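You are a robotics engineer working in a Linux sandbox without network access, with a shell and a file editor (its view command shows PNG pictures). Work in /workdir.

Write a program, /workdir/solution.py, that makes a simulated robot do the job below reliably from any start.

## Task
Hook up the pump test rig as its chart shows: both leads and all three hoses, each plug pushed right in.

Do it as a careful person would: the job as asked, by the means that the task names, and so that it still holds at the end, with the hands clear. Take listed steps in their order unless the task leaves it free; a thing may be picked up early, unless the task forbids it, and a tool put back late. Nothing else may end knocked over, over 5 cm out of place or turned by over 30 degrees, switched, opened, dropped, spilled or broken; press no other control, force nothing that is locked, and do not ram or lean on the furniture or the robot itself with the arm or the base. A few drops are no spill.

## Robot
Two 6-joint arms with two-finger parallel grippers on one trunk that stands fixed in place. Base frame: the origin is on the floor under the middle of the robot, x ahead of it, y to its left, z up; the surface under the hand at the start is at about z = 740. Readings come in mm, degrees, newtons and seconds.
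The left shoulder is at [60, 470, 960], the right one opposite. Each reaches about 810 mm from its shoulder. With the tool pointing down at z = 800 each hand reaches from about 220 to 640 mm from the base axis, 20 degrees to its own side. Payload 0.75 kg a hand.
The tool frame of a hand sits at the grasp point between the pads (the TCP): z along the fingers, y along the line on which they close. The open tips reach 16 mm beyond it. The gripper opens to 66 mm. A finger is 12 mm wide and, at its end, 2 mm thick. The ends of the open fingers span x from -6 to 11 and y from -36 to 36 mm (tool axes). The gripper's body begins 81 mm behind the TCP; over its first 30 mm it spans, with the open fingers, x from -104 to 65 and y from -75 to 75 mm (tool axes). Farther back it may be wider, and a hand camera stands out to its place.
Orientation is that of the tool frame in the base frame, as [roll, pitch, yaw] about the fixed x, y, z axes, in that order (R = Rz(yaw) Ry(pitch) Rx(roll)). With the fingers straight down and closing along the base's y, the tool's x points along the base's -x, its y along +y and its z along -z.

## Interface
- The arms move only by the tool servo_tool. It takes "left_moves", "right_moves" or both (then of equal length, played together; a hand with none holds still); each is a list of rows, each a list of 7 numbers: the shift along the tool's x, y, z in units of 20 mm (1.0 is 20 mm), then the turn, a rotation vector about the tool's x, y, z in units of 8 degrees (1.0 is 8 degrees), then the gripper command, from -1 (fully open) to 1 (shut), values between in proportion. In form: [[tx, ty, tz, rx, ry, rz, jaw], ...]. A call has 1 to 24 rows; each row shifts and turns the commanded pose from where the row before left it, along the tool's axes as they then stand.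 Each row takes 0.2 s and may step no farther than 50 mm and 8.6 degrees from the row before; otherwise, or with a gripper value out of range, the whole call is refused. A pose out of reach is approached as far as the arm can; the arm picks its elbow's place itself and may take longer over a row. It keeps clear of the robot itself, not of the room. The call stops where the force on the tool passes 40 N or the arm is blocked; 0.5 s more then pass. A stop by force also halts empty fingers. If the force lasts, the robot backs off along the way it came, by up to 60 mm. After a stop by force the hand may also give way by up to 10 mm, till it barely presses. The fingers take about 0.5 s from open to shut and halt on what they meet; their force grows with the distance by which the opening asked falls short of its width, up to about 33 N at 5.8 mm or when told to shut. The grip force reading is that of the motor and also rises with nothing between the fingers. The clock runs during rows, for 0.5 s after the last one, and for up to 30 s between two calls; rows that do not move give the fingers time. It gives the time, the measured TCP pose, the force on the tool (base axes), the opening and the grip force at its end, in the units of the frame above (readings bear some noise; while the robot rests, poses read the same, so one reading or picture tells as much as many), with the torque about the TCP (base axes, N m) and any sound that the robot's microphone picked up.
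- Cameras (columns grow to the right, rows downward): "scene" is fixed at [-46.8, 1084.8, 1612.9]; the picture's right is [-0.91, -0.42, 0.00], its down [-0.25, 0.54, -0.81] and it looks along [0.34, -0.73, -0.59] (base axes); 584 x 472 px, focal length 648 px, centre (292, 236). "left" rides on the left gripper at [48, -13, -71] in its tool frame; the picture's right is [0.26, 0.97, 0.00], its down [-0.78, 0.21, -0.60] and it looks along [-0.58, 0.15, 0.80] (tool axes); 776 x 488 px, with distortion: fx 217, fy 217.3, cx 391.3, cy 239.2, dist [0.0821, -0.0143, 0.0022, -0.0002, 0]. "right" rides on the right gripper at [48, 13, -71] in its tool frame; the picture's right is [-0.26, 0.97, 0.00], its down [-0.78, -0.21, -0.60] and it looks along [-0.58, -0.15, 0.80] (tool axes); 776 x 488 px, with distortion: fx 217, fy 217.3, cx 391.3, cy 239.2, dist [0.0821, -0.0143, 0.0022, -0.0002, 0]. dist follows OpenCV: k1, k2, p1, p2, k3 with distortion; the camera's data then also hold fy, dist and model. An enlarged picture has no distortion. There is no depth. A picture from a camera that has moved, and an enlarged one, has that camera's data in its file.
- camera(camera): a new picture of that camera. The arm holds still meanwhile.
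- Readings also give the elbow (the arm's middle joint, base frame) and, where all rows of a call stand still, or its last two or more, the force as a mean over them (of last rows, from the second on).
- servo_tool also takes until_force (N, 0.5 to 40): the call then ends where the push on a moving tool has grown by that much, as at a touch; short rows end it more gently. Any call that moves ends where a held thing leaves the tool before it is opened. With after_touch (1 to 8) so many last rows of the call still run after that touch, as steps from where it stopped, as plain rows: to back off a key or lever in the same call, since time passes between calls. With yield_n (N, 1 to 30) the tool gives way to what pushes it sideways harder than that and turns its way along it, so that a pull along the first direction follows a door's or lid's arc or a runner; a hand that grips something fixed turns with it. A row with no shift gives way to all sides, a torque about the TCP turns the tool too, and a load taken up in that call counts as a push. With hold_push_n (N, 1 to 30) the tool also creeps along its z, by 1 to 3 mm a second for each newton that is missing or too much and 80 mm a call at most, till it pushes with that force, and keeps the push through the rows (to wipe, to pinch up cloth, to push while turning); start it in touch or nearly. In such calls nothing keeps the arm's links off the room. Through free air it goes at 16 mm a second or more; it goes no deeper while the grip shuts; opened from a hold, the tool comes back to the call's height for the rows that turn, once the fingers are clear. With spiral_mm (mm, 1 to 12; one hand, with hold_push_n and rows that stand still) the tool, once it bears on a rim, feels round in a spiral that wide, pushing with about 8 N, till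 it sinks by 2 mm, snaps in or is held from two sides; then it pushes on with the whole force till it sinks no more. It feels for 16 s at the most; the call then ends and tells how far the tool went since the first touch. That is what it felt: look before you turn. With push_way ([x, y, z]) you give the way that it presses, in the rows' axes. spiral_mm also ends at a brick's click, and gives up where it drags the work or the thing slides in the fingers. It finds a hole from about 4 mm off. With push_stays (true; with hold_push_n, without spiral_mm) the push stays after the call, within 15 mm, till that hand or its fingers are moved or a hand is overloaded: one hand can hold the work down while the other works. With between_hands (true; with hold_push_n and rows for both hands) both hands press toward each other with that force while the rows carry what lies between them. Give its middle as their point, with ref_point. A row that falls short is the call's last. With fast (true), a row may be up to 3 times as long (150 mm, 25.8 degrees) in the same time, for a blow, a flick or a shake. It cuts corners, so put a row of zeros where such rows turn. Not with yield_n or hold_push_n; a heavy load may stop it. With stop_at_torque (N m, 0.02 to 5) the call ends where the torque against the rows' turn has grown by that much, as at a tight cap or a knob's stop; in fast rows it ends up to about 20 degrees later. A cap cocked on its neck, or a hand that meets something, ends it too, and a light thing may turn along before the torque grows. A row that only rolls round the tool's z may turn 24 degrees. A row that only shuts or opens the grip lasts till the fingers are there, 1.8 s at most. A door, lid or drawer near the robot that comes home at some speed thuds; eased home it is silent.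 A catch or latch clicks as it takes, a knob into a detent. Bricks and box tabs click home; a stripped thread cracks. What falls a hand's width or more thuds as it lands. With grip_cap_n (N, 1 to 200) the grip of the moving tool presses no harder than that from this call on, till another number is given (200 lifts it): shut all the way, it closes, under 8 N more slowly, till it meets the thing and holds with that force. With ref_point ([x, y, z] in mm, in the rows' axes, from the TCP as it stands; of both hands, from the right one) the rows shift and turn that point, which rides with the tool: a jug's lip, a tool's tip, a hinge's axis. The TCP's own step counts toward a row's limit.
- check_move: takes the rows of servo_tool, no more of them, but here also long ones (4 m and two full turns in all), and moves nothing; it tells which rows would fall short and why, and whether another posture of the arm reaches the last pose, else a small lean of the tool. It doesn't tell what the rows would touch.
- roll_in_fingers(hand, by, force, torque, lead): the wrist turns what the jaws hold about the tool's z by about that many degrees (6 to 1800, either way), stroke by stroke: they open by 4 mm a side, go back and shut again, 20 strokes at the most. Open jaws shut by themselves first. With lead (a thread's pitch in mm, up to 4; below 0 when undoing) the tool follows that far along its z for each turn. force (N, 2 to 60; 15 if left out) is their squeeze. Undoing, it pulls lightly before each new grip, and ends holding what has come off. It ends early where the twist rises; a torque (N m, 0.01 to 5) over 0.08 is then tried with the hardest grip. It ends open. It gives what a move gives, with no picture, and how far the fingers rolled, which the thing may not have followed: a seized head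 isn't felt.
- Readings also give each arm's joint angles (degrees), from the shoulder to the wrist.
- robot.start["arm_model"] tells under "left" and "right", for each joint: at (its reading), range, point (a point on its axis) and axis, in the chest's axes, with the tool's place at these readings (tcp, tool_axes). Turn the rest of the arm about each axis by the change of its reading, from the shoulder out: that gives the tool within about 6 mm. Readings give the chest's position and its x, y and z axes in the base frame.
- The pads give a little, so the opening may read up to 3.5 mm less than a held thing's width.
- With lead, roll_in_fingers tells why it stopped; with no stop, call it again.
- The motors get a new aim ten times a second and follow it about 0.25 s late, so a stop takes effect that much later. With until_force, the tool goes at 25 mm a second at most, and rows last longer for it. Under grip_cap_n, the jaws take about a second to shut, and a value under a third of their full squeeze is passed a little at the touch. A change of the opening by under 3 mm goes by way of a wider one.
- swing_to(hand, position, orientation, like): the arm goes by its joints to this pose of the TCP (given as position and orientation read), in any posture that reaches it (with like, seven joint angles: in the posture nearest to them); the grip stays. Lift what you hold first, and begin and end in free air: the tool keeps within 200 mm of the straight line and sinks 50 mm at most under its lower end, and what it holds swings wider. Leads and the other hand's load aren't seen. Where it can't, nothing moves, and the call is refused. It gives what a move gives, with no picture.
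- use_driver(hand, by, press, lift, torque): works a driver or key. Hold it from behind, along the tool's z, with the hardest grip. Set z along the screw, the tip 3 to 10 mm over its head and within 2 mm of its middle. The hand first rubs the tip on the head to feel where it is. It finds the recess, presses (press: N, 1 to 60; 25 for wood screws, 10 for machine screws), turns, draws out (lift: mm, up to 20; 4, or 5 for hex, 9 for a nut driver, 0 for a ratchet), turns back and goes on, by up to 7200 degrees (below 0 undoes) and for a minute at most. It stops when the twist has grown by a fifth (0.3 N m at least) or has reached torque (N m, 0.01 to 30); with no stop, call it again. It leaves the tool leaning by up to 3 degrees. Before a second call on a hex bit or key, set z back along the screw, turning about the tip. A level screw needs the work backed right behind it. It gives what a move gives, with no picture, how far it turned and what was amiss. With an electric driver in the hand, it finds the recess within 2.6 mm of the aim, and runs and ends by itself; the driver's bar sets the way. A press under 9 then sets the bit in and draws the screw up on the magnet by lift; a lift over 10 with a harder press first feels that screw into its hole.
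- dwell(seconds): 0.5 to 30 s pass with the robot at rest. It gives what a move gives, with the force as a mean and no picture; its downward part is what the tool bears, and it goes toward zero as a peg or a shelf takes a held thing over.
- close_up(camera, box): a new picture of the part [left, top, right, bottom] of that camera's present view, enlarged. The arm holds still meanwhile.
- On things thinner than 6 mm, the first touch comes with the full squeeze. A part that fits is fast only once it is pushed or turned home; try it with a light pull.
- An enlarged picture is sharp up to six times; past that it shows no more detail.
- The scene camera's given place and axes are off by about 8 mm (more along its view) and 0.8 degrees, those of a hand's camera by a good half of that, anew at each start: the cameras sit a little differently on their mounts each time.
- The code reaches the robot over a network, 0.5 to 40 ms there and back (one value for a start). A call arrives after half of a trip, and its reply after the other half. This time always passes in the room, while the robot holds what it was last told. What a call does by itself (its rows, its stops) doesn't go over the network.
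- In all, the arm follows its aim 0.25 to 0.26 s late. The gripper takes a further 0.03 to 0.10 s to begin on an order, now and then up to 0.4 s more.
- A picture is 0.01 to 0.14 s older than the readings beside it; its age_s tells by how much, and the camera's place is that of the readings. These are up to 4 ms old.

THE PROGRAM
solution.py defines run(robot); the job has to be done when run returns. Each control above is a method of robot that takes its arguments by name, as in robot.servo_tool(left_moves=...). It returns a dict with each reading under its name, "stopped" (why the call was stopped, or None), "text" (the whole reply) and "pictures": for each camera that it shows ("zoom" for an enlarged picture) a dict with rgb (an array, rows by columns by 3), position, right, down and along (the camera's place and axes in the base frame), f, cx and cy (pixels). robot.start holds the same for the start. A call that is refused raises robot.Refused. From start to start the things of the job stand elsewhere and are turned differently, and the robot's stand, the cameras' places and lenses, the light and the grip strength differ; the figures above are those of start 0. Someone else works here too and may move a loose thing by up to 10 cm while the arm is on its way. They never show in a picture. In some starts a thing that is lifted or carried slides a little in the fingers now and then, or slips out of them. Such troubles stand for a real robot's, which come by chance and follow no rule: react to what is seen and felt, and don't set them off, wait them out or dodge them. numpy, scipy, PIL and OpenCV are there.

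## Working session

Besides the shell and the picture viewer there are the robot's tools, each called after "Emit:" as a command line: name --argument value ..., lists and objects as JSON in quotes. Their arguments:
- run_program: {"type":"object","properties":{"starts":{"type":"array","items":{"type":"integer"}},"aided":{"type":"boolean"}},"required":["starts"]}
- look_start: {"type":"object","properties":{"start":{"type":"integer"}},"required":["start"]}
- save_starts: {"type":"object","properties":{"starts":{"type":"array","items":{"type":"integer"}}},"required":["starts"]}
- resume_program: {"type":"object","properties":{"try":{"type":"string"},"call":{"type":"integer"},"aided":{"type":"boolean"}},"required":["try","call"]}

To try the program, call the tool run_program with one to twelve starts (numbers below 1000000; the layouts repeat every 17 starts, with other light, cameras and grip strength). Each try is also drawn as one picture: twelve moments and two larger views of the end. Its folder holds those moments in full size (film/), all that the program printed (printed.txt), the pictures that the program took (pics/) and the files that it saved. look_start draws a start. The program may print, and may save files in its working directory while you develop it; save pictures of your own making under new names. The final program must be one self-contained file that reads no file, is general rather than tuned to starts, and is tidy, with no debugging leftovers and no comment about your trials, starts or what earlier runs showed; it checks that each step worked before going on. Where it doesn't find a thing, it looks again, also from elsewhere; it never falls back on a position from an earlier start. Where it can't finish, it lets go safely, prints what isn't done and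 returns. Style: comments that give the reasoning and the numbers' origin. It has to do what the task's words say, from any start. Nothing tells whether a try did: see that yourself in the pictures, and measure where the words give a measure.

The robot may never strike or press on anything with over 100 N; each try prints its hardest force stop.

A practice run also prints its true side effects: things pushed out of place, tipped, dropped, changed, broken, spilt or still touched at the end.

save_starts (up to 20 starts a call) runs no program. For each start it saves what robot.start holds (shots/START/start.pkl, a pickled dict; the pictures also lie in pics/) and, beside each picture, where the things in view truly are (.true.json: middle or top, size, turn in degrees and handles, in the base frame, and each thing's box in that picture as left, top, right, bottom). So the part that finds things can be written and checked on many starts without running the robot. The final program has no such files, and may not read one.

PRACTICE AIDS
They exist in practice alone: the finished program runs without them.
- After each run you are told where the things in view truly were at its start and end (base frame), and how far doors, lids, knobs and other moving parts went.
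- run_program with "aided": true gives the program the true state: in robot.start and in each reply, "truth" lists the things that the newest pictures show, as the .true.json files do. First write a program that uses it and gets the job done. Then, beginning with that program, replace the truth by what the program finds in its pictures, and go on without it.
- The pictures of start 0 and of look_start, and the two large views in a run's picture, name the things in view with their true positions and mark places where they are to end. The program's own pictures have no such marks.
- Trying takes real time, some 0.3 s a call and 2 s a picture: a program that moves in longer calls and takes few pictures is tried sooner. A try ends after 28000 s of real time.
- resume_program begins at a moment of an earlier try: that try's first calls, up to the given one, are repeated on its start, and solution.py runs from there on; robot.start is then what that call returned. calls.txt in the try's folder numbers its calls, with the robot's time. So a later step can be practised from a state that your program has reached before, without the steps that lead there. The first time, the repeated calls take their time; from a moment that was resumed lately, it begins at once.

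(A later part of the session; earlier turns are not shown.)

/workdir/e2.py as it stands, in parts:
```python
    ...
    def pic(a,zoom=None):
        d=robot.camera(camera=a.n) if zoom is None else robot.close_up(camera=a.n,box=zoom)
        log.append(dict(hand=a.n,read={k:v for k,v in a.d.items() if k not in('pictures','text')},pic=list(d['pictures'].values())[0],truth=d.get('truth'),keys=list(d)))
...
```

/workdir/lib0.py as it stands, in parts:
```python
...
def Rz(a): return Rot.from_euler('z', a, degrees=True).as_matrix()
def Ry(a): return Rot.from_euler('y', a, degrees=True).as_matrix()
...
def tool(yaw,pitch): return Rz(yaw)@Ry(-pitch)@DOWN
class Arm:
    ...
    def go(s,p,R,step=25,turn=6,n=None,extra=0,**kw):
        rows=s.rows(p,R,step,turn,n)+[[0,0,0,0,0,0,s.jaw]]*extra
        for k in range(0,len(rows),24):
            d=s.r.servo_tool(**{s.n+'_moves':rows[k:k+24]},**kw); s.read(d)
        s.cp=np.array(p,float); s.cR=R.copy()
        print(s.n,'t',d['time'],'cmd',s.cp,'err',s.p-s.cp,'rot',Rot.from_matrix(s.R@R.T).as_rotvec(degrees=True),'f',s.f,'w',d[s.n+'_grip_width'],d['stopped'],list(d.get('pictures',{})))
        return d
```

```bash
cd /workdir; cat > mont.py <<'EOF'
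import cv2,numpy as np,sys
def mont(ims,cols,out,scale=1.0,flip=False,labels=None):
    ims=[cv2.imread(i) if isinstance(i,str) else i for i in ims]
    h=max(i.shape[0] for i in ims);w=max(i.shape[1] for i in ims)
    o=[]
    for k,i in enumerate(ims):
        if flip: i=i[::-1,::-1]
        c=np.zeros((h,w,3),np.uint8);c[:i.shape[0],:i.shape[1]]=i
        c=cv2.resize(c,None,fx=scale,fy=scale,interpolation=cv2.INTER_AREA)
        if labels: cv2.putText(c,str(labels[k]),(4,16),0,0.5,(0,0,0),3);cv2.putText(c,str(labels[k]),(4,16),0,0.5,(0,255,255),1)
        o.append(c)
    while len(o)%cols: o.append(np.zeros_like(o[0]))
    cv2.imwrite(out,np.vstack([np.hstack(o[k:k+cols]) for k in range(0,len(o),cols)]))
if __name__=='__main__':
    mont(sys.argv[3:],int(sys.argv[1]),'tmp/m.png',float(sys.argv[2]),labels=[s.split('/')[-1][:-4] for s in sys.argv[3:]])
EOF
grep -v "^$" runs/003_start0/printed.txt | head -14 | cut -c1-150
python3 -c "
import pickle
from mont import *
log=pickle.load(open('runs/003_start0/log.pkl','rb'))
ims=[l['pic']['rgb'][...,::-1] for l in log]
idx=[1,3,7,11,14,16,18,21,28]
mont([ims[i] for i in idx],3,'tmp/m.png',0.8,True,idx)
print(log[3]['truth'][:2] if isinstance(log[3]['truth'],list) else log[3]['truth'])
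"
```

```text
left t 2.2 cmd [ 330.  520. 1000.] err [ 2.1 -2.5 -0.1] rot [-0.4  0.4  0.3] f [ 3.8 -0.6  0.1] w 66.4 None []
right t 5.4 cmd [ 380. -250.  950.] err [-2.3  3.1 -2.1] rot [0.58 0.6  0.05] f [ 3.   2.6 -0.3] w 65.9 None []
right t 7.4 cmd [ 380. -100.  950.] err [-1.9 -2.8  2.1] rot [0.39 0.2  0.2 ] f [-2.4 -3.6 -0.6] w 65.9 None []
right t 9.3 cmd [380.  50. 950.] err [ 0.2 -9.5  0.9] rot [ 0.19  0.2  -0.25] f [-2.  -3.5  0.5] w 65.9 None []
right t 10.9 cmd [400. 100. 860.] err [ -3.  -14.3   9.9] rot [-0.17  2.2   0.29] f [-0.5 -2.6  1. ] w 65.9 None []
right t 12.6 cmd [400.   0. 860.] err [ -4.8 -12.1  -2. ] rot [-0.6   2.5   0.51] f [ 2.6  5.5 -1.5] w 65.9 None []
right t 14.2 cmd [ 400. -100.  860.] err [ -6.5 -11.1   3.6] rot [-0.08  2.2   0.04] f [ 2.4  3.  -1.8] w 65.9 None []
right t 15.8 cmd [ 400. -200.  860.] err [ -3.9 -11.6   3.5] rot [ 0.51  2.2  -0.07] f [ 2.2  2.3 -1.8] w 65.9 None []
right t 17.6 cmd [ 430. -200.  820.] err [-4.6 -9.9 12.3] rot [1.24 1.66 0.05] f [-0.9  0.6  0.7] w 65.9 None []
right t 20.2 cmd [ 430. -100.  820.] err [ -3.8 -14.8   9.8] rot [0.69 1.88 0.09] f [-1.7 -3.5  0.9] w 65.9 None []
right t 22.9 cmd [430.   0. 820.] err [ -8.4 -10.5  10.5] rot [0.41 1.95 0.03] f [-3.8 -4.3  1.2] w 65.9 None []
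right t 24.7 cmd [440.  50. 800.] err [ -3.2 -15.5   8.7] rot [ 0.47  2.2  -0.02] f [-2.2 -5.5  1.3] w 65.9 None []
right t 26.3 cmd [440. -50. 800.] err [ -8.5 -11.6  -3. ] rot [-0.24  2.5   0.21] f [ 2.4  4.6 -3.1] w 65.9 None []
right t 27.9 cmd [ 440. -150.  800.] err [-8.6 -9.9  0.4] rot [0.15 2.4  0.23] f [ 2.   2.9 -2.2] w 65.9 None []
[{'name': 'red lead', 'centre': [328.0, 513.0, 743.0], 'corners': [[258.0, 536.0, 742.0], [381.0, 427.0, 748.0], [424.0, 481.0, 748.0], [290.0, 576.0, 740.0]], 'top_z': 748.0}, {'name': 'red power plug', 'centre': [443.0, 467.0, 748.0], 'size': [16.0, 16.0, 50.0], 'yaw': -128.0, 'tilt': 90, 'foot_top_z': [740.0, 756.0]}]
```

View /workdir/tmp/m.png

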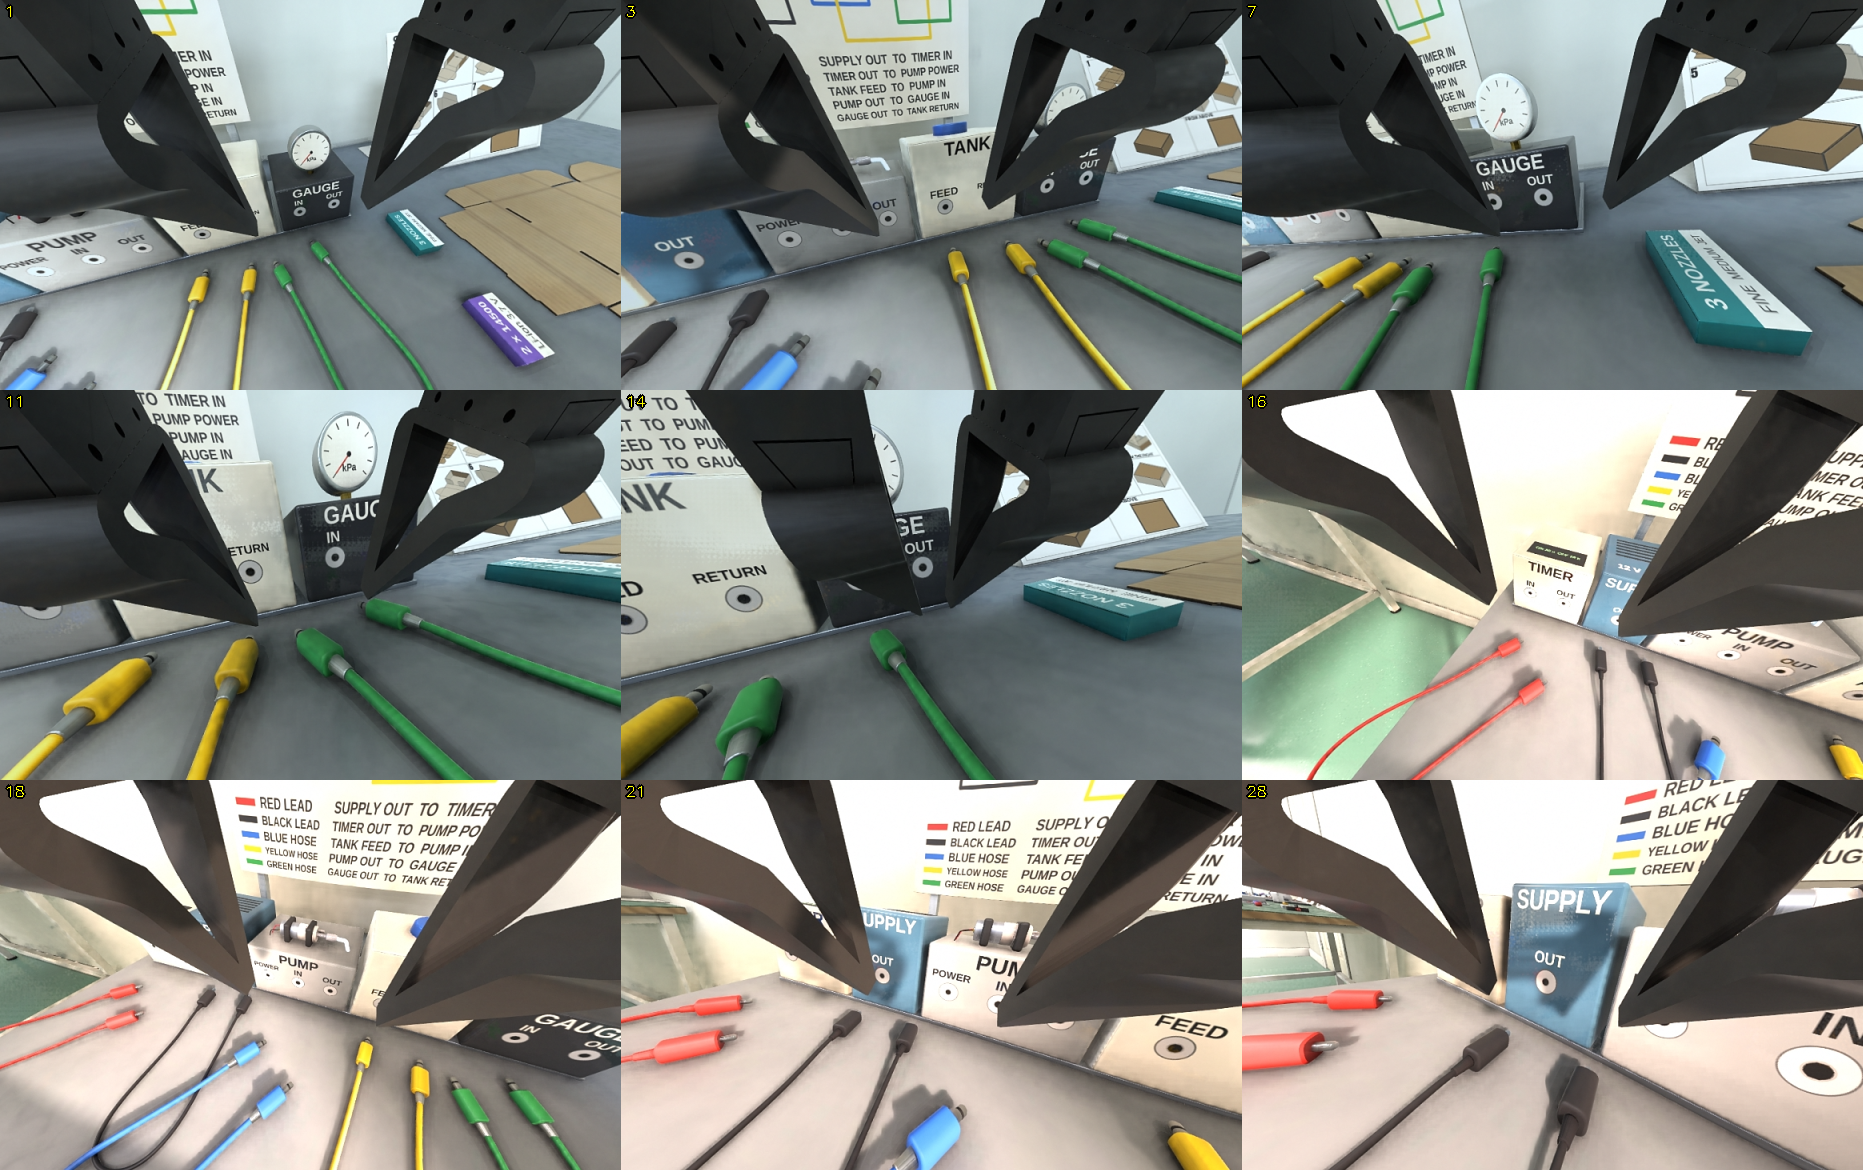

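```bash
cd /workdir; cat > geo.py <<'EOF'
import numpy as np, cv2, pickle
from scipy.spatial.transform import Rotation as Rot
from mont import mont
np.set_printoptions(precision=2, suppress=True, linewidth=200)
def rpy(o): return Rot.from_euler('xyz', o, degrees=True).as_matrix()
class Cam:
    def __init__(s,pic):
        s.rgb=pic['rgb']; s.p=np.array(pic['position'],float)
        M=np.stack([pic['right'],pic['down'],pic['along']],1); u,_,vt=np.linalg.svd(M); s.R=u@vt
        s.f=np.array([pic['f'],pic.get('fy',pic['f'])]); s.c=np.array([pic['cx'],pic['cy']]); s.k=np.array(pic.get('dist',[0]*5),float)
    def pix(s,q):
        z=np.maximum(q[...,2],1e-3);x=q[...,0]/z;y=q[...,1]/z;r2=np.minimum(x*x+y*y,5.0);k=s.k
        g=1+k[0]*r2+k[1]*r2*r2
        return np.stack([x*g+2*k[2]*x*y+k[3]*(r2+2*x*x),y*g+k[2]*(r2+2*y*y)+2*k[3]*x*y],-1)*s.f+s.c
    def proj(s,P): return s.pix((np.asarray(P,float)-s.p)@s.R)
    def dirs(s,uv):
        d=(np.asarray(uv,float)-s.c)/s.f; x=d.copy()
        for _ in range(15):
            q=np.concatenate([x,np.ones(x.shape[:-1]+(1,))],-1); x=x+0.8*(d-(s.pix(q)-s.c)/s.f)
        return np.concatenate([x,np.ones(x.shape[:-1]+(1,))],-1)
    def ray(s,uv):
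        d=s.dirs(uv)@s.R.T; return d/np.linalg.norm(d,axis=-1,keepdims=True)
    def rect(s,o,u,v,w,h):
        j,i=np.meshgrid(np.arange(w),np.arange(h)); P=np.array(o)+j[...,None]*np.array(u)+i[...,None]*np.array(v)
        m=s.proj(P).astype(np.float32); return cv2.remap(s.rgb,m[...,0],m[...,1],cv2.INTER_CUBIC)
def blobs(rgb):
    g=cv2.cvtColor(rgb,cv2.COLOR_RGB2GRAY).astype(np.float32); out=[]
    for t in (35,50,70,95,125,160):
        n,lab,st,ce=cv2.connectedComponentsWithStats((g<t).astype(np.uint8),connectivity=4)
        for k in range(1,n):
            x,y,w,h,a=st[k]
            if not 4<=a<=3000 or a<0.45*w*h: continue
            yy,xx=np.nonzero(lab[y:y+h,x:x+w]==k); C=np.cov(xx,yy,bias=True)+np.eye(2)/12
            ev,V=np.linalg.eigh(C); ax=2*np.sqrt(ev)
            if ax[1]>3*ax[0] or abs(a/(np.pi*ax[0]*ax[1])-1)>0.15: continue
            th=np.linspace(0,2*np.pi,24,endpoint=False); e=(V*ax)@np.stack([np.cos(th),np.sin(th)])
            ring=np.stack([cv2.remap(g,(ce[k][0]+e[0]*r)[None].astype(np.float32),(ce[k][1]+e[1]*r)[None].astype(np.float32),cv2.INTER_LINEAR)[0] for r in (1.8,2.2)])
            core=g[y:y+h,x:x+w][yy,xx].min(); con=np.percentile(ring,5)-core
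            if con>45 and np.std(ring)<0.2*con: out.append((*ce[k],ax[1],ax[0],con))
    res=[]
    for b in sorted(out,key=lambda b:-b[4]):
        if all(np.hypot(b[0]-r[0],b[1]-r[1])>3 for r in res): res.append(b)
    return np.array(res).reshape(-1,5)
EOF
python3 -c "
from geo import *
log=pickle.load(open('runs/003_start0/log.pkl','rb'))
ims=[];idx=[1,2,3,4,5,11,17,18,19,20,21,22]
for i in idx:
    c=Cam(log[i]['pic']); im=c.rect([548,480,900],[0,-1/1.3,0],[0,0,-1/1.3],900,235).copy()
    b=blobs(c.rgb); r=c.ray(b[:,:2]); P=c.p+r*((548-c.p[0])/r[:,0])[:,None]
    for p in P: cv2.circle(im,(int((480-p[1])*1.3),int((900-p[2])*1.3)),18,(255,0,0),1)
    ims.append(im[...,::-1])
mont(ims,2,'tmp/m.png',1,False,idx)
"
```

```text
(no output)
```

View /workdir/tmp/m.png

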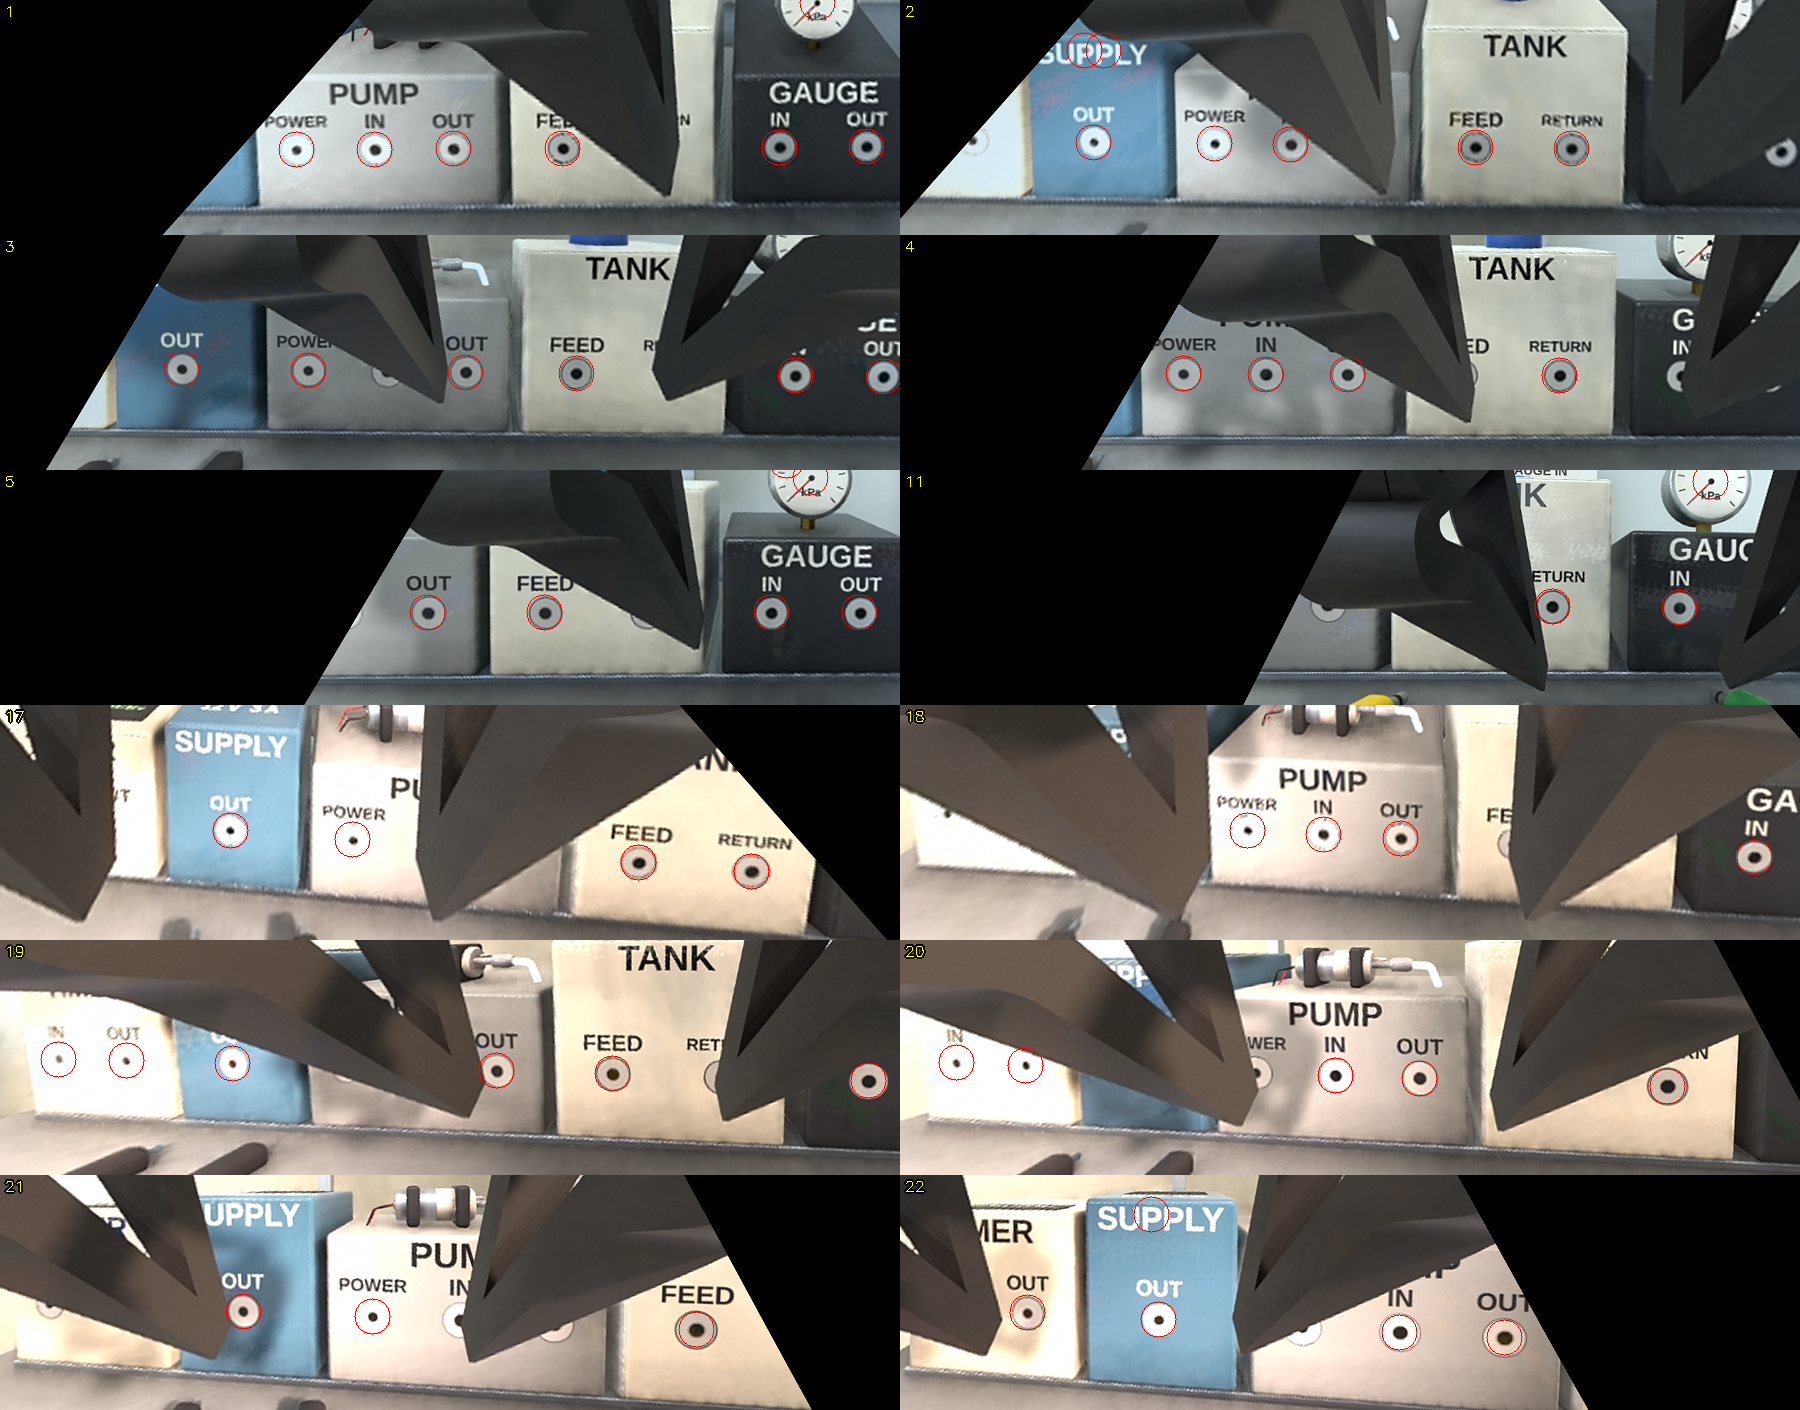

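```bash
cd /workdir; cat > ba1.py <<'EOF'
from geo import *
from scipy.optimize import least_squares
import itertools,sys
S0=np.array([250,187,93,0,-60,-120,-205,-280,-372,-439.])
def match(c,b,x0,y0,S):
    r=c.ray(b[:,:2]); P=c.p+r*((x0-c.p[0])/r[:,0])[:,None]
    ok=np.where((r[:,0]>0.1)&(abs(P[:,2]-790)<35))[0]; best=(0,None)
    for i,j in itertools.combinations(ok,2):
        n=np.cross(r[i],r[j]);n/=np.linalg.norm(n)
        col=[k for k in ok if abs(r[k]@n)<0.008]
        if len(col)<3: continue
        col=sorted(col,key=lambda k:-P[k,1])
        if len(col)>best[0]: best=(len(col),col)
    if best[1] is None: return None
    col=best[1]; y=P[col,1]-y0; bb=(1e9,None)
    for ids in itertools.combinations(range(10),len(col)):
        s=S[list(ids)]; A=np.stack([np.ones(len(s)),s/200,(s/200)**2-((s/200)**2).mean()],1)
        W=np.diag([1/15,1/15,1/10]); d=y-s
        A[:,1]-=A[:,1].mean(); 
        M=np.vstack([A/1.5,W]); v=np.r_[d/1.5,0,0,0]; x=np.linalg.lstsq(M,v,rcond=None)[0]; e=((M@x-v)**2).sum()
        if e<bb[0]: bb=(e,ids)
    return (col,list(bb[1]),bb[0])
data=[]
for st,x0,y0 in [(0,548,252),(1,600,250),(3,500,100),(10,550,100)]:
    log=pickle.load(open(f'runs/003_start{st}/log.pkl','rb')); cs=[Cam(l['pic']) for l in log]; bs=[blobs(c.rgb) for c in cs]
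    best=[]
    for x in (500,525,550,575,600):
        for y in range(80,300,30):
            ms=[match(c,b,x,y,S0) for c,b in list(zip(cs,bs))[:7]]
            best.append((sum(min(m[2],30) for m in ms if m),x,y))
    _,x0,y0=min(best); print(st,min(best))
    for i,(c,b) in enumerate(zip(cs,bs)):
        m=match(c,b,x0,y0,S0)
        if m and m[2]<25: data.append((st,i,log[i]['hand'],c,b[m[0],:2],np.array(m[1]),x0,y0))
pickle.dump(data,open('tmp/ba1.pkl','wb'))
print(len(data))
EOF
time python3 ba1.py
cat > ba2.py <<'EOF'
from geo import *
from scipy.optimize import least_squares
data=pickle.load(open('tmp/ba1.pkl','rb'))
S0=np.array([250,187,93,0,-60,-120,-205,-280,-372,-439.])
for st in (0,1,3,10):
    D=[d for d in data if d[0]==st]
    def res(x):
        S=np.r_[x[:3],0,x[3:9]]; o=x[9:12]; yaw=x[12]; out=[]
        for k,d in enumerate(D):
            c=d[3]; v=x[13+6*k:19+6*k]; R=Rot.from_rotvec(v[3:],degrees=True).as_matrix()@c.R
            P=o+S[d[5]][:,None]*np.array([-np.sin(yaw),np.cos(yaw),0])
            out+=[((c.pix((P-c.p-v[:3])@R)-d[4])/0.3).ravel(),v[:3]/4,v[3:]/3]
        return np.concatenate(out)
    x=np.r_[np.delete(S0,3),D[0][6],D[0][7],790,0,np.zeros(6*len(D))]
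    r=least_squares(res,x,loss='soft_l1',x_scale='jac'); x=r.x
    print(st,'S',x[:9],'o',x[9:12],'yaw',np.degrees(x[12]),'cost',r.cost)
    if st in(0,1):
      for k,d in enumerate(D): print('   ',d[1],d[2],len(d[5]),x[13+6*k:19+6*k].round(1))
EOF
time python3 ba2.py
```

```text
0 (np.float64(9.898724264118837), 550, 260)
1 (np.float64(12.524269342558977), 500, 80)
3 (30, 575, 80)
10 (0, 600, 80)
28
0 S [ 185.74  143.91   85.17  -53.47 -107.23 -182.47 -249.54 -332.85 -393.69] o [512.47 225.28 810.74] yaw 2.7254091763475334 cost 264.56603648547923
    0 right 3 [-0.3 10.5  0.7  0.  -1.6  1.8]
    1 right 6 [-0.5  1.6  0.7 -0.1 -0.6  2.3]
    2 right 5 [-4.8 -4.7  4.3 -0.5  0.3  2.9]
    3 right 6 [-4.2 -7.8  1.9 -0.8 -0.7  2.4]
    4 right 4 [-0.  -3.7  0.8 -0.7 -1.7  1.4]
    5 right 4 [ 4.3  1.6 -0.4 -0.6 -2.3  1. ]
    6 right 3 [10.4  5.4 -0.7 -0.3 -2.5  1.2]
    9 right 3 [-2.  -3.9  2.2 -0.4 -2.8  1.8]
    10 right 4 [-0.6 -4.2  1.4 -0.6 -2.8  1.3]
    16 left 5 [ 35.6  -2.4 -55.   -9.5   0.4  -0.9]
    17 left 4 [  3.9  85.1 -13.4 -13.9   2.4  -7.3]
    18 left 5 [ 3.7  4.8 -6.2 -0.3  1.5  5.8]
    20 left 5 [-54.8 -28.1   2.7  -2.6  -4.9   0.1]
    21 left 3 [-15.6  88.2   2.4  -8.1  -1.9 -12.1]
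    23 left 3 [ -5.4 -18.9   2.   -8.4  -0.9  -8.8]
    24 left 4 [ 73.6  32.4 -19.4 -11.5   2.2 -16.5]
1 S [  394.01   250.73   103.27   -68.34  -125.01  -190.61  -236.87  -548.47 -1878.59] o [545.13  58.61 800.49] yaw -10.594097321687252 cost 8.455020144606044
    3 right 3 [ 1.9 -5.9 -1.2 -2.7  1.  -0.7]
    4 right 4 [ 0.5  1.6 -0.5 -2.3  1.5  0.8]
    10 right 3 [-7.9 -0.4  1.  -4.6 -0.5 -1. ]
    21 left 3 [ 0.6  0.6  0.  -0.  -0.5 -0.1]
    28 left 3 [ 0.8  1.8  0.8  2.2 -3.  12.6]
real	0m43.927s
user	0m44.629s
sys	0m1.286s
Traceback (most recent call last):
  File "/workdir/ba2.py", line 14, in <module>
    x=np.r_[np.delete(S0,3),D[0][6],D[0][7],790,0,np.zeros(6*len(D))]
                            ~^^^
IndexError: list index out of range

real	0m22.436s
user	0m36.942s
sys	0m0.160s
```

```bash
cd /workdir; python3 -c "
from geo import *
ims=[];lab=[]
for st,x0,y0 in [(1,600,480),(3,500,330),(10,550,330)]:
  log=pickle.load(open(f'runs/003_start{st}/log.pkl','rb'))
  for i in [1,4,18,20]:
    c=Cam(log[i]['pic']); im=c.rect([x0,y0,900],[0,-1/1.1,0],[0,0,-1/1.1],900,200).copy()
    b=blobs(c.rgb); r=c.ray(b[:,:2]); P=c.p+r*((x0-c.p[0])/r[:,0])[:,None]
    for p in P: cv2.circle(im,(int((y0-p[1])*1.1),int((900-p[2])*1.1)),18,(255,0,0),1)
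    ims.append(im[...,::-1]);lab.append((st,i))
mont(ims,2,'tmp/m.png',1,False,lab)
"
```

```text
(no output)
```

View /workdir/tmp/m.png

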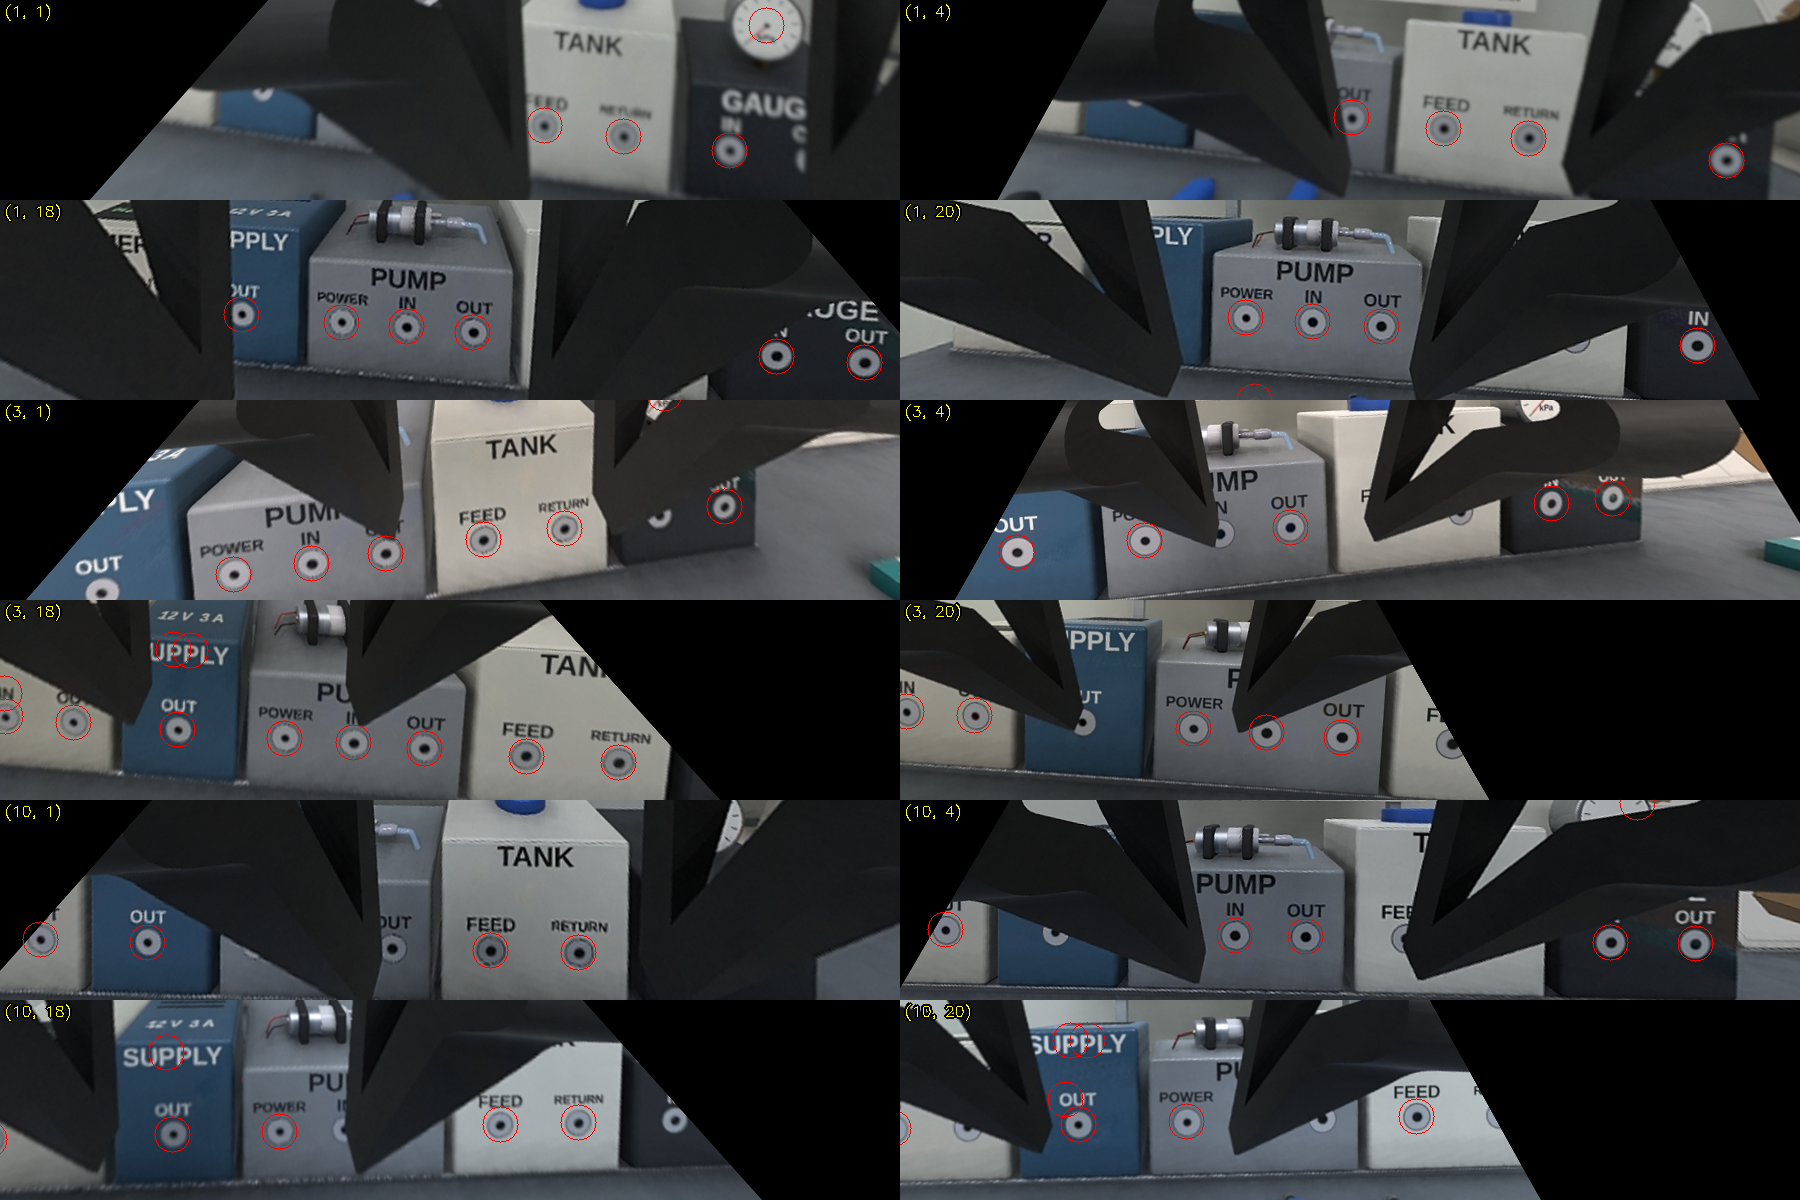

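```bash
cd /workdir; cat > ba1.py <<'EOF'
from geo import *
import itertools,sys
S0=np.array([250,187,93,0,-60,-120,-205,-280,-372,-439.])
TR=np.array(list(itertools.combinations(range(10),3)))
def match(c,b,S,tol=2.5,prior=None):
    r=c.ray(b[:,:2]); idx=[k for k in np.argsort(-r[:,1]/np.maximum(r[:,0],1e-3)) if r[k,0]>0.15 and r[k,2]<-0.05]
    best=[]
    for i,j,k in itertools.combinations(idx,3):
        n=np.cross(r[i],r[k]);n/=np.linalg.norm(n)
        if abs(n@r[j])>0.008 or abs(n[1])>0.3: continue
        a,bb=np.linalg.lstsq(np.stack([r[i],r[k]],1),r[j],rcond=None)[0]
        s=S[TR]; t=(s[:,1]-s[:,0])/(s[:,2]-s[:,0])
        P1=(a/(1-t))[:,None]*r[i];P3=(bb/t)[:,None]*r[k]; L=np.linalg.norm(P1-P3,axis=1)
        u=(P1-P3)/L[:,None]; P1=P1*((s[:,0]-s[:,2])/L)[:,None]; o=P1-u*s[:,:1]
        foot=o-u*(o*u).sum(1)[:,None]; dist=np.linalg.norm(foot,axis=1)
        ang=np.degrees(np.arccos(u[:,1])); h=foot[:,2]+c.p[2]-790
        cost=(ang/6)**2+(h/(8+0.06*dist))**2
        if prior is not None: cost+=(((o+c.p)[:,:2]-prior)**2).sum(1)/30**2
        for m in np.where(cost<12)[0]:
            uv=c.proj(c.p+o[m]+S[:,None]*u[m]); d=np.linalg.norm(uv[:,None]-b[None,:,:2],axis=2)
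            ids=np.where(d.min(1)<tol)[0]
            best.append((cost[m]+(d.min(1)[ids]**2).sum()/tol**2*2-6*len(ids),ids,d.argmin(1)[ids],c.p+o[m]))
    return min(best,key=lambda t:t[0]) if best else None
if __name__=='__main__':
  data=[]
  for st in (0,1,3,10):
    log=pickle.load(open(f'runs/003_start{st}/log.pkl','rb')); cs=[Cam(l['pic']) for l in log]; bs=[blobs(c.rgb) for c in cs]
    ms=[match(c,b,S0) for c,b in zip(cs,bs)]
    o=np.median([m[3] for m in ms if m and len(m[1])>=4],0); print(st,o)
    for i,(c,b) in enumerate(zip(cs,bs)):
        m=match(c,b,S0,4,o[:2])
        if m: data.append((st,i,log[i]['hand'],c,b[m[2],:2],m[1],o[0],o[1]))
  pickle.dump(data,open('tmp/ba1.pkl','wb'))
  print(len(data))
EOF
export OMP_NUM_THREADS=1; time python3 ba1.py; time python3 ba2.py
```

```text
0 [537.61 214.83 798.65]
1 [596.93 167.64 787.54]
3 [479.84  82.63 782.82]
10 [539.36  77.58 786.42]
77
0 S [ 234.18  175.12   86.92  -54.49 -108.71 -184.97 -251.96 -336.57 -397.53] o [516.27 218.77 806.05] yaw 0.3613165695331316 cost 71.88531964446582
    0 right 3 [-0.   7.6 -0.4  0.7  0.9  0.2]
    1 right 6 [-4.9 -1.3  3.3  0.1  1.1  0.1]
    2 right 5 [-6.5 -8.   4.1 -0.1  1.1  1. ]
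    3 right 6 [-6.8 -8.9  1.7 -0.7  0.3  0.2]
    4 right 4 [-3.9 -6.   1.4 -0.6 -0.3 -0.5]
    5 right 4 [-3.4 -1.6  1.5 -0.6 -0.6 -1. ]
    6 right 3 [ 3.5 47.2 -0.8  1.4 -0.7  2.9]
    9 right 3 [-7.3 -4.1  2.5 -0.7 -1.2 -1. ]
    10 right 4 [-4.2 -7.9  1.3 -0.6 -1.2 -0.5]
    16 left 5 [ -1.8 -10.6   0.8  -3.    2.5   3.8]
    17 left 4 [-0.1 -4.7 -1.  -1.   2.9  4.3]
    18 left 5 [ 2.8  3.1 -5.3 -0.   2.4  3.7]
    19 left 7 [15.  11.5 -3.1  0.5  1.5  5.2]
    20 left 5 [13.6  8.6 -2.3  0.4  0.8  6. ]
    21 left 3 [10.3  5.1 -1.7  0.2 -0.   6.6]
    22 left 4 [ 7.4  2.  -1.4 -0.1 -0.4  6.8]
    23 left 3 [-2.2 48.2  1.2 -5.8 -0.6 -5.1]
    24 left 4 [ 7.3 -1.3 -0.6 -0.4 -1.5  6.9]
    26 left 5 [ 2.4  1.5 -1.6 -0.7  0.3  5.3]
1 S [ 238.75  177.43   87.55  -53.99 -107.59 -181.67 -246.33 -327.25 -384.75] o [567.31 169.55 798.13] yaw -3.4374418451061457 cost 45.50644731893671
    1 right 3 [-0.2  1.  -0.4 -1.6  2.1  3.6]
    2 right 4 [-0.8 -9.  -0.  -1.8  1.3  3.6]
    3 right 6 [ -4.8 -10.5   1.   -4.4   0.4   2.6]
    4 right 4 [-3.7 -2.7  0.9 -4.6  0.2  2.2]
    6 right 3 [-2.5  9.8  0.6 -4.1  0.8  2.9]
    9 right 8 [-5.2 -5.6  1.6 -3.3 -1.1  2.9]
    10 right 3 [-4.7 -5.7  0.7 -5.2 -0.5  1.3]
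    16 left 4 [-2.5 -4.5  1.8 -1.6 -0.2  1.6]
    17 left 6 [-0.7 -5.3  0.1 -0.7  0.9  2.1]
    18 left 6 [ 2.1  0.2 -2.6 -0.2  1.8  1.8]
    19 left 5 [ 2.8 11.3 -1.4 -1.5  1.3  1.7]
    20 left 4 [ 2.8  5.8 -0.9 -1.5  0.5  2.2]
    21 left 4 [ 2.7  1.  -0.8 -1.6 -0.   2.6]
    22 left 5 [ 2.9  1.2 -0.6 -1.8 -0.6  2.3]
    23 left 4 [ 1.5  0.  -0.  -1.8 -1.1  2.7]
    24 left 3 [10.8 39.3 -0.9 -4.5 -0.4 -5.4]
    27 left 3 [-0.3  3.4  0.5 -1.9 -0.4  1.6]
    28 left 3 [ 2.3  1.9  0.3 -2.1 -1.3  1.9]
3 S [ 233.94  174.92   86.74  -54.43 -108.71 -184.94 -252.19 -336.56 -397.56] o [472.3   75.74 798.  ] yaw 0.09621321364201353 cost 32.12816641943141
10 S [ 234.06  175.45   87.27  -54.98 -109.93 -187.7  -256.64 -343.47 -406.8 ] o [521.36  73.7  796.31] yaw -0.47460954552872286 cost 12.734293834580624
real	0m24.884s
user	0m24.546s
sys	0m1.596s

real	1m57.180s
user	1m54.644s
sys	0m0.400s
```

```bash
cd /workdir; cat > ba2.py <<'EOF'
from geo import *
from scipy.optimize import least_squares
data=pickle.load(open('tmp/ba1.pkl','rb'))
S0=np.array([250,187,93,0,-60,-120,-205,-280,-372,-439.])
sts=[0,1,3,10]
D=[d for d in data if len(d[5])>=4]
def one(g,d,v):
    S=np.r_[g[:3],0,g[3:9]]; k=sts.index(d[0]); o=np.r_[g[10+3*k:12+3*k],g[9]]; yaw=np.radians(g[12+3*k])
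    c=d[3]; R=cv2.Rodrigues(np.radians(v[3:]))[0]@c.R
    P=o+S[d[5]][:,None]*np.array([-np.sin(yaw),np.cos(yaw),0])
    return np.r_[((c.pix((P-c.p-v[:3])@R)-d[4])/0.2).ravel(),v[:3]/5,v[3:]/4]
g=np.r_[np.delete(S0,3),790,np.ravel([[[d[6],d[7],0] for d in D if d[0]==s][0] for s in sts])]
V=np.zeros((len(D),6)); W=np.ones(len(D))
for it in range(25):
    n=len(g)+V.size; H=np.zeros((n,n)); b=np.zeros(n); cs=[]
    for k,d in enumerate(D):
        r=one(g,d,V[k]); x=np.r_[g,V[k]]; J=np.stack([(one((x+e)[:len(g)],d,(x+e)[len(g):])-r)/1e-3 for e in np.eye(len(x))*1e-3],1)
        cs.append(r@r); w=1 if it<5 else 1/(1+(r@r/25)**2)
        ii=np.r_[np.arange(len(g)),len(g)+6*k+np.arange(6)]; H[np.ix_(ii,ii)]+=w*J.T@J; b[ii]+=w*J.T@r
    dx=-np.linalg.solve(H+1e-6*np.eye(n),b); g=g+dx[:len(g)]; V=V+dx[len(g):].reshape(-1,6)
print(g[:10]);print(g[10:].reshape(-1,3))
for k,d in enumerate(D):
    if k%2==0: print(d[0],d[1],d[2],len(d[5]),V[k].round(1),round(cs[k],1),np.abs(one(g,d,V[k])[:-6]*0.2).max().round(2))
EOF
export OMP_NUM_THREADS=1; time python3 ba2.py
```

```text
[ 235.35  175.89   87.18  -54.61 -108.96 -185.29 -252.53 -336.77 -397.67  799.42]
[[512.69 221.41   0.37]
 [569.63 175.09  -1.55]
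 [473.67  75.8    0.09]
 [521.51  70.45  -1.73]]
0 1 right 6 [-2.9  0.5  1.8  0.2  2.5  0.2] 3.2 0.13
0 3 right 6 [-6.9 -6.8  2.6 -0.7  2.4  0.3] 5.5 0.12
0 5 right 4 [-3.7  0.5  1.2 -0.6  1.2 -0.9] 1.8 0.15
0 16 left 5 [-1.7 -8.1  0.1 -2.9  3.8  3.9] 5.8 0.11
0 18 left 5 [ 4.5  5.3 -6.4  0.   3.9  3.7] 6.5 0.1
0 20 left 5 [10.9 10.8 -5.6  0.5  1.7  6.1] 14.5 0.13
0 24 left 4 [ 4.5  1.7 -1.9 -0.3  0.   7. ] 4.8 0.12
1 2 right 4 [-3.9 -7.2  2.9 -2.6  0.5  4.6] 5.6 0.1
1 4 right 4 [-5.5 -5.7  2.  -4.8 -0.5  3.4] 5.1 0.06
1 16 left 4 [-0.2 -3.2  0.  -2.3  0.1  2.6] 2.9 0.18
1 18 left 6 [ 0.7  4.4 -0.9 -1.2  1.2  2.6] 4.8 0.2
1 20 left 4 [ 2.9  7.3 -0.9 -1.9 -0.1  3. ] 3.6 0.07
1 22 left 5 [ 4.1  3.2 -1.2 -2.1 -0.8  3.2] 3.6 0.13
3 0 right 6 [ 0.9  5.5 -1.2  3.3  0.1 -4.3] 4.6 0.17
3 2 right 8 [-1.3 -5.1  1.6  2.4  0.2 -2.4] 4.0 0.12
3 4 right 5 [ 0.5 -5.3  0.1  2.9 -0.7 -4. ] 4.8 0.21
3 6 right 4 [ 1.1  1.9 -0.1  3.3 -1.  -4.8] 2.8 0.1
3 9 right 4 [-1.2 -3.3  1.8  2.9 -1.5 -4.5] 3.1 0.12
3 18 left 8 [-0.8  2.6  0.4 -1.7  1.2  2.2] 6.0 0.18
3 20 left 5 [ 1.7  4.1 -0.9 -1.7 -0.1  3. ] 2.7 0.13
3 26 left 5 [-0.6  2.   1.4 -2.  -0.7  2.8] 1.5 0.08
10 0 right 6 [ 1.7  3.6 -1.9  0.1  0.5 -0.2] 2.4 0.14
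10 2 right 7 [ 1.4 -6.3 -1.3  0.1 -0.8 -0.4] 3.8 0.12
10 4 right 5 [ 1.7 -3.2 -0.1 -0.5 -1.6 -0.4] 1.1 0.08
10 9 right 4 [ 0.5 -1.6  0.6 -0.5 -1.6 -0.3] 0.5 0.06
10 17 left 6 [-2.1 -1.3  1.8  0.2  0.4 -2.7] 1.9 0.13
10 19 left 7 [-1.6  6.2  0.5  1.3  0.8 -2.2] 4.8 0.21
10 21 left 4 [ 0.4  2.2 -0.   1.2 -0.3 -1.8] 0.9 0.08
10 26 left 4 [-1.4  0.4  1.3  0.6 -0.5 -2.4] 2.6 0.18
real	0m12.442s
user	0m11.175s
sys	0m0.585s
```

```bash
cd /workdir; cat > kin.py <<'EOF'
SH={'left':np.array([60.,470,960]),'right':np.array([60.,-470,960])}
L1,L2,L3=305.9,300.0,199.8
def ik(hand,p,R):
    w=np.asarray(p)-L3*R[:,2]-SH[hand]; r=np.hypot(w[0],w[1]); D=np.linalg.norm(w)
    el=np.arctan2(r,w[2]); up=el-np.arccos(np.clip((L1**2+D*D-L2**2)/(2*L1*D),-1,1)); fo=el+np.arccos(np.clip((L2**2+D*D-L1**2)/(2*L2*D),-1,1))
    az,up,fo=np.degrees([np.arctan2(w[1],w[0]),up,fo])
    M=(Rz(az)@Ry(fo)).T@R
    return np.array([az,up,fo-up,*np.degrees([np.arctan2(M[1,2],M[0,2]),np.arccos(np.clip(M[2,2],-1,1)),np.arctan2(M[2,1],-M[2,0])])])
def fk(hand,q):
    A=Rz(q[0])@Ry(q[1]);B=A@Ry(q[2]);R=B@Rz(q[3])@Ry(q[4])@Rz(q[5])
    return SH[hand]+L1*A[:,2]+L2*B[:,2]+L3*R[:,2],R
EOF
cat > e3.py <<'EOF'
import sys,io
def run(robot):
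    out=sys.stdout; sys.stdout=open('log.txt','w')
    L=Arm(robot,'left');R=Arm(robot,'right')
    log=[];fr=[]
    def pic(a,zoom=None):
        d=robot.camera(camera=a.n) if zoom is None else robot.close_up(camera=a.n,box=zoom)
        p=list(d['pictures'].values())[0]
        log.append(dict(hand=a.n,read={k:v for k,v in a.d.items() if k not in('pictures','text')},pic=p,truth=d.get('truth')))
        return p
    def zoomat(a,P,half):
        p=pic(a); q=np.stack([p['right'],p['down'],p['along']])@(np.array(P)-p['position'])
        u=q[:2]/q[2]; u=u*(1+0.08*u@u)*217+[391,239]
        u=np.clip(u,[half*1.59,half],[775-half*1.59,487-half])
        pic(a,[int(u[0]-half*1.59),int(u[1]-half),int(u[0]+half*1.59),int(u[1]+half)])
    def fric(a,p,Rm,tag):
        a.go(p,Rm,extra=2); q0=ik(a.n,p,Rm)
        for k in [0,1,2,3,4,5,6,5,4,3,2,1,0,-1,-2,-3,-4,-5,-6,-5,-4,-3,-2,-1,0]:
            q=q0+k*0.3*np.array([1,1,-1,2,1,2]); a.go(*fk(a.n,q),n=1,extra=1)
            fr.append((tag,q,ik(a.n,a.p,a.R),a.d[a.n+'_joint angles'],a.f))
    L.go([330,500,1000],tool(0,0))
    R.go([380,-100,900],tool(0,30))
    fric(R,[430,-100,850],tool(0,35),'R1')
    fric(R,[400,-300,850],tool(0,10),'R2')
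    P=np.array([452,-22,748.])
    for yaw,pitch,off in [(-9,10,[0,0,50]),(-9,30,[10,0,35]),(40,10,[10,10,50]),(81,0,[0,45,60]),(81,30,[0,10,35])]:
        R.go(P+off+[0,0,30],tool(yaw,pitch)); R.go(P+off,tool(yaw,pitch),extra=1); zoomat(R,P,70)
    R.go([380,-150,900],tool(0,20)); R.go([330,-500,1000],tool(0,0))
    L.go([400,300,900],tool(0,10))
    fric(L,[430,300,850],tool(0,15),'L1')
    fric(L,[430,100,850],tool(0,35),'L2')
    L.go([400,300,900],tool(0,10))
    P=np.array([399,412,748.])
    for yaw,pitch,off in [(-38,10,[0,0,50]),(-38,0,[30,-24,50]),(-90,10,[0,-10,50]),(-128,0,[-28,-35,60]),(-128,25,[-6,-8,35])]:
        L.go(P+off+[0,0,30],tool(yaw,pitch)); L.go(P+off,tool(yaw,pitch),extra=1); zoomat(L,P,70)
    pickle.dump((log,fr),open('log.pkl','wb'))
    sys.stdout=out
EOF
cat lib0.py kin.py e3.py > solution.py
```

```text
(no output)
```

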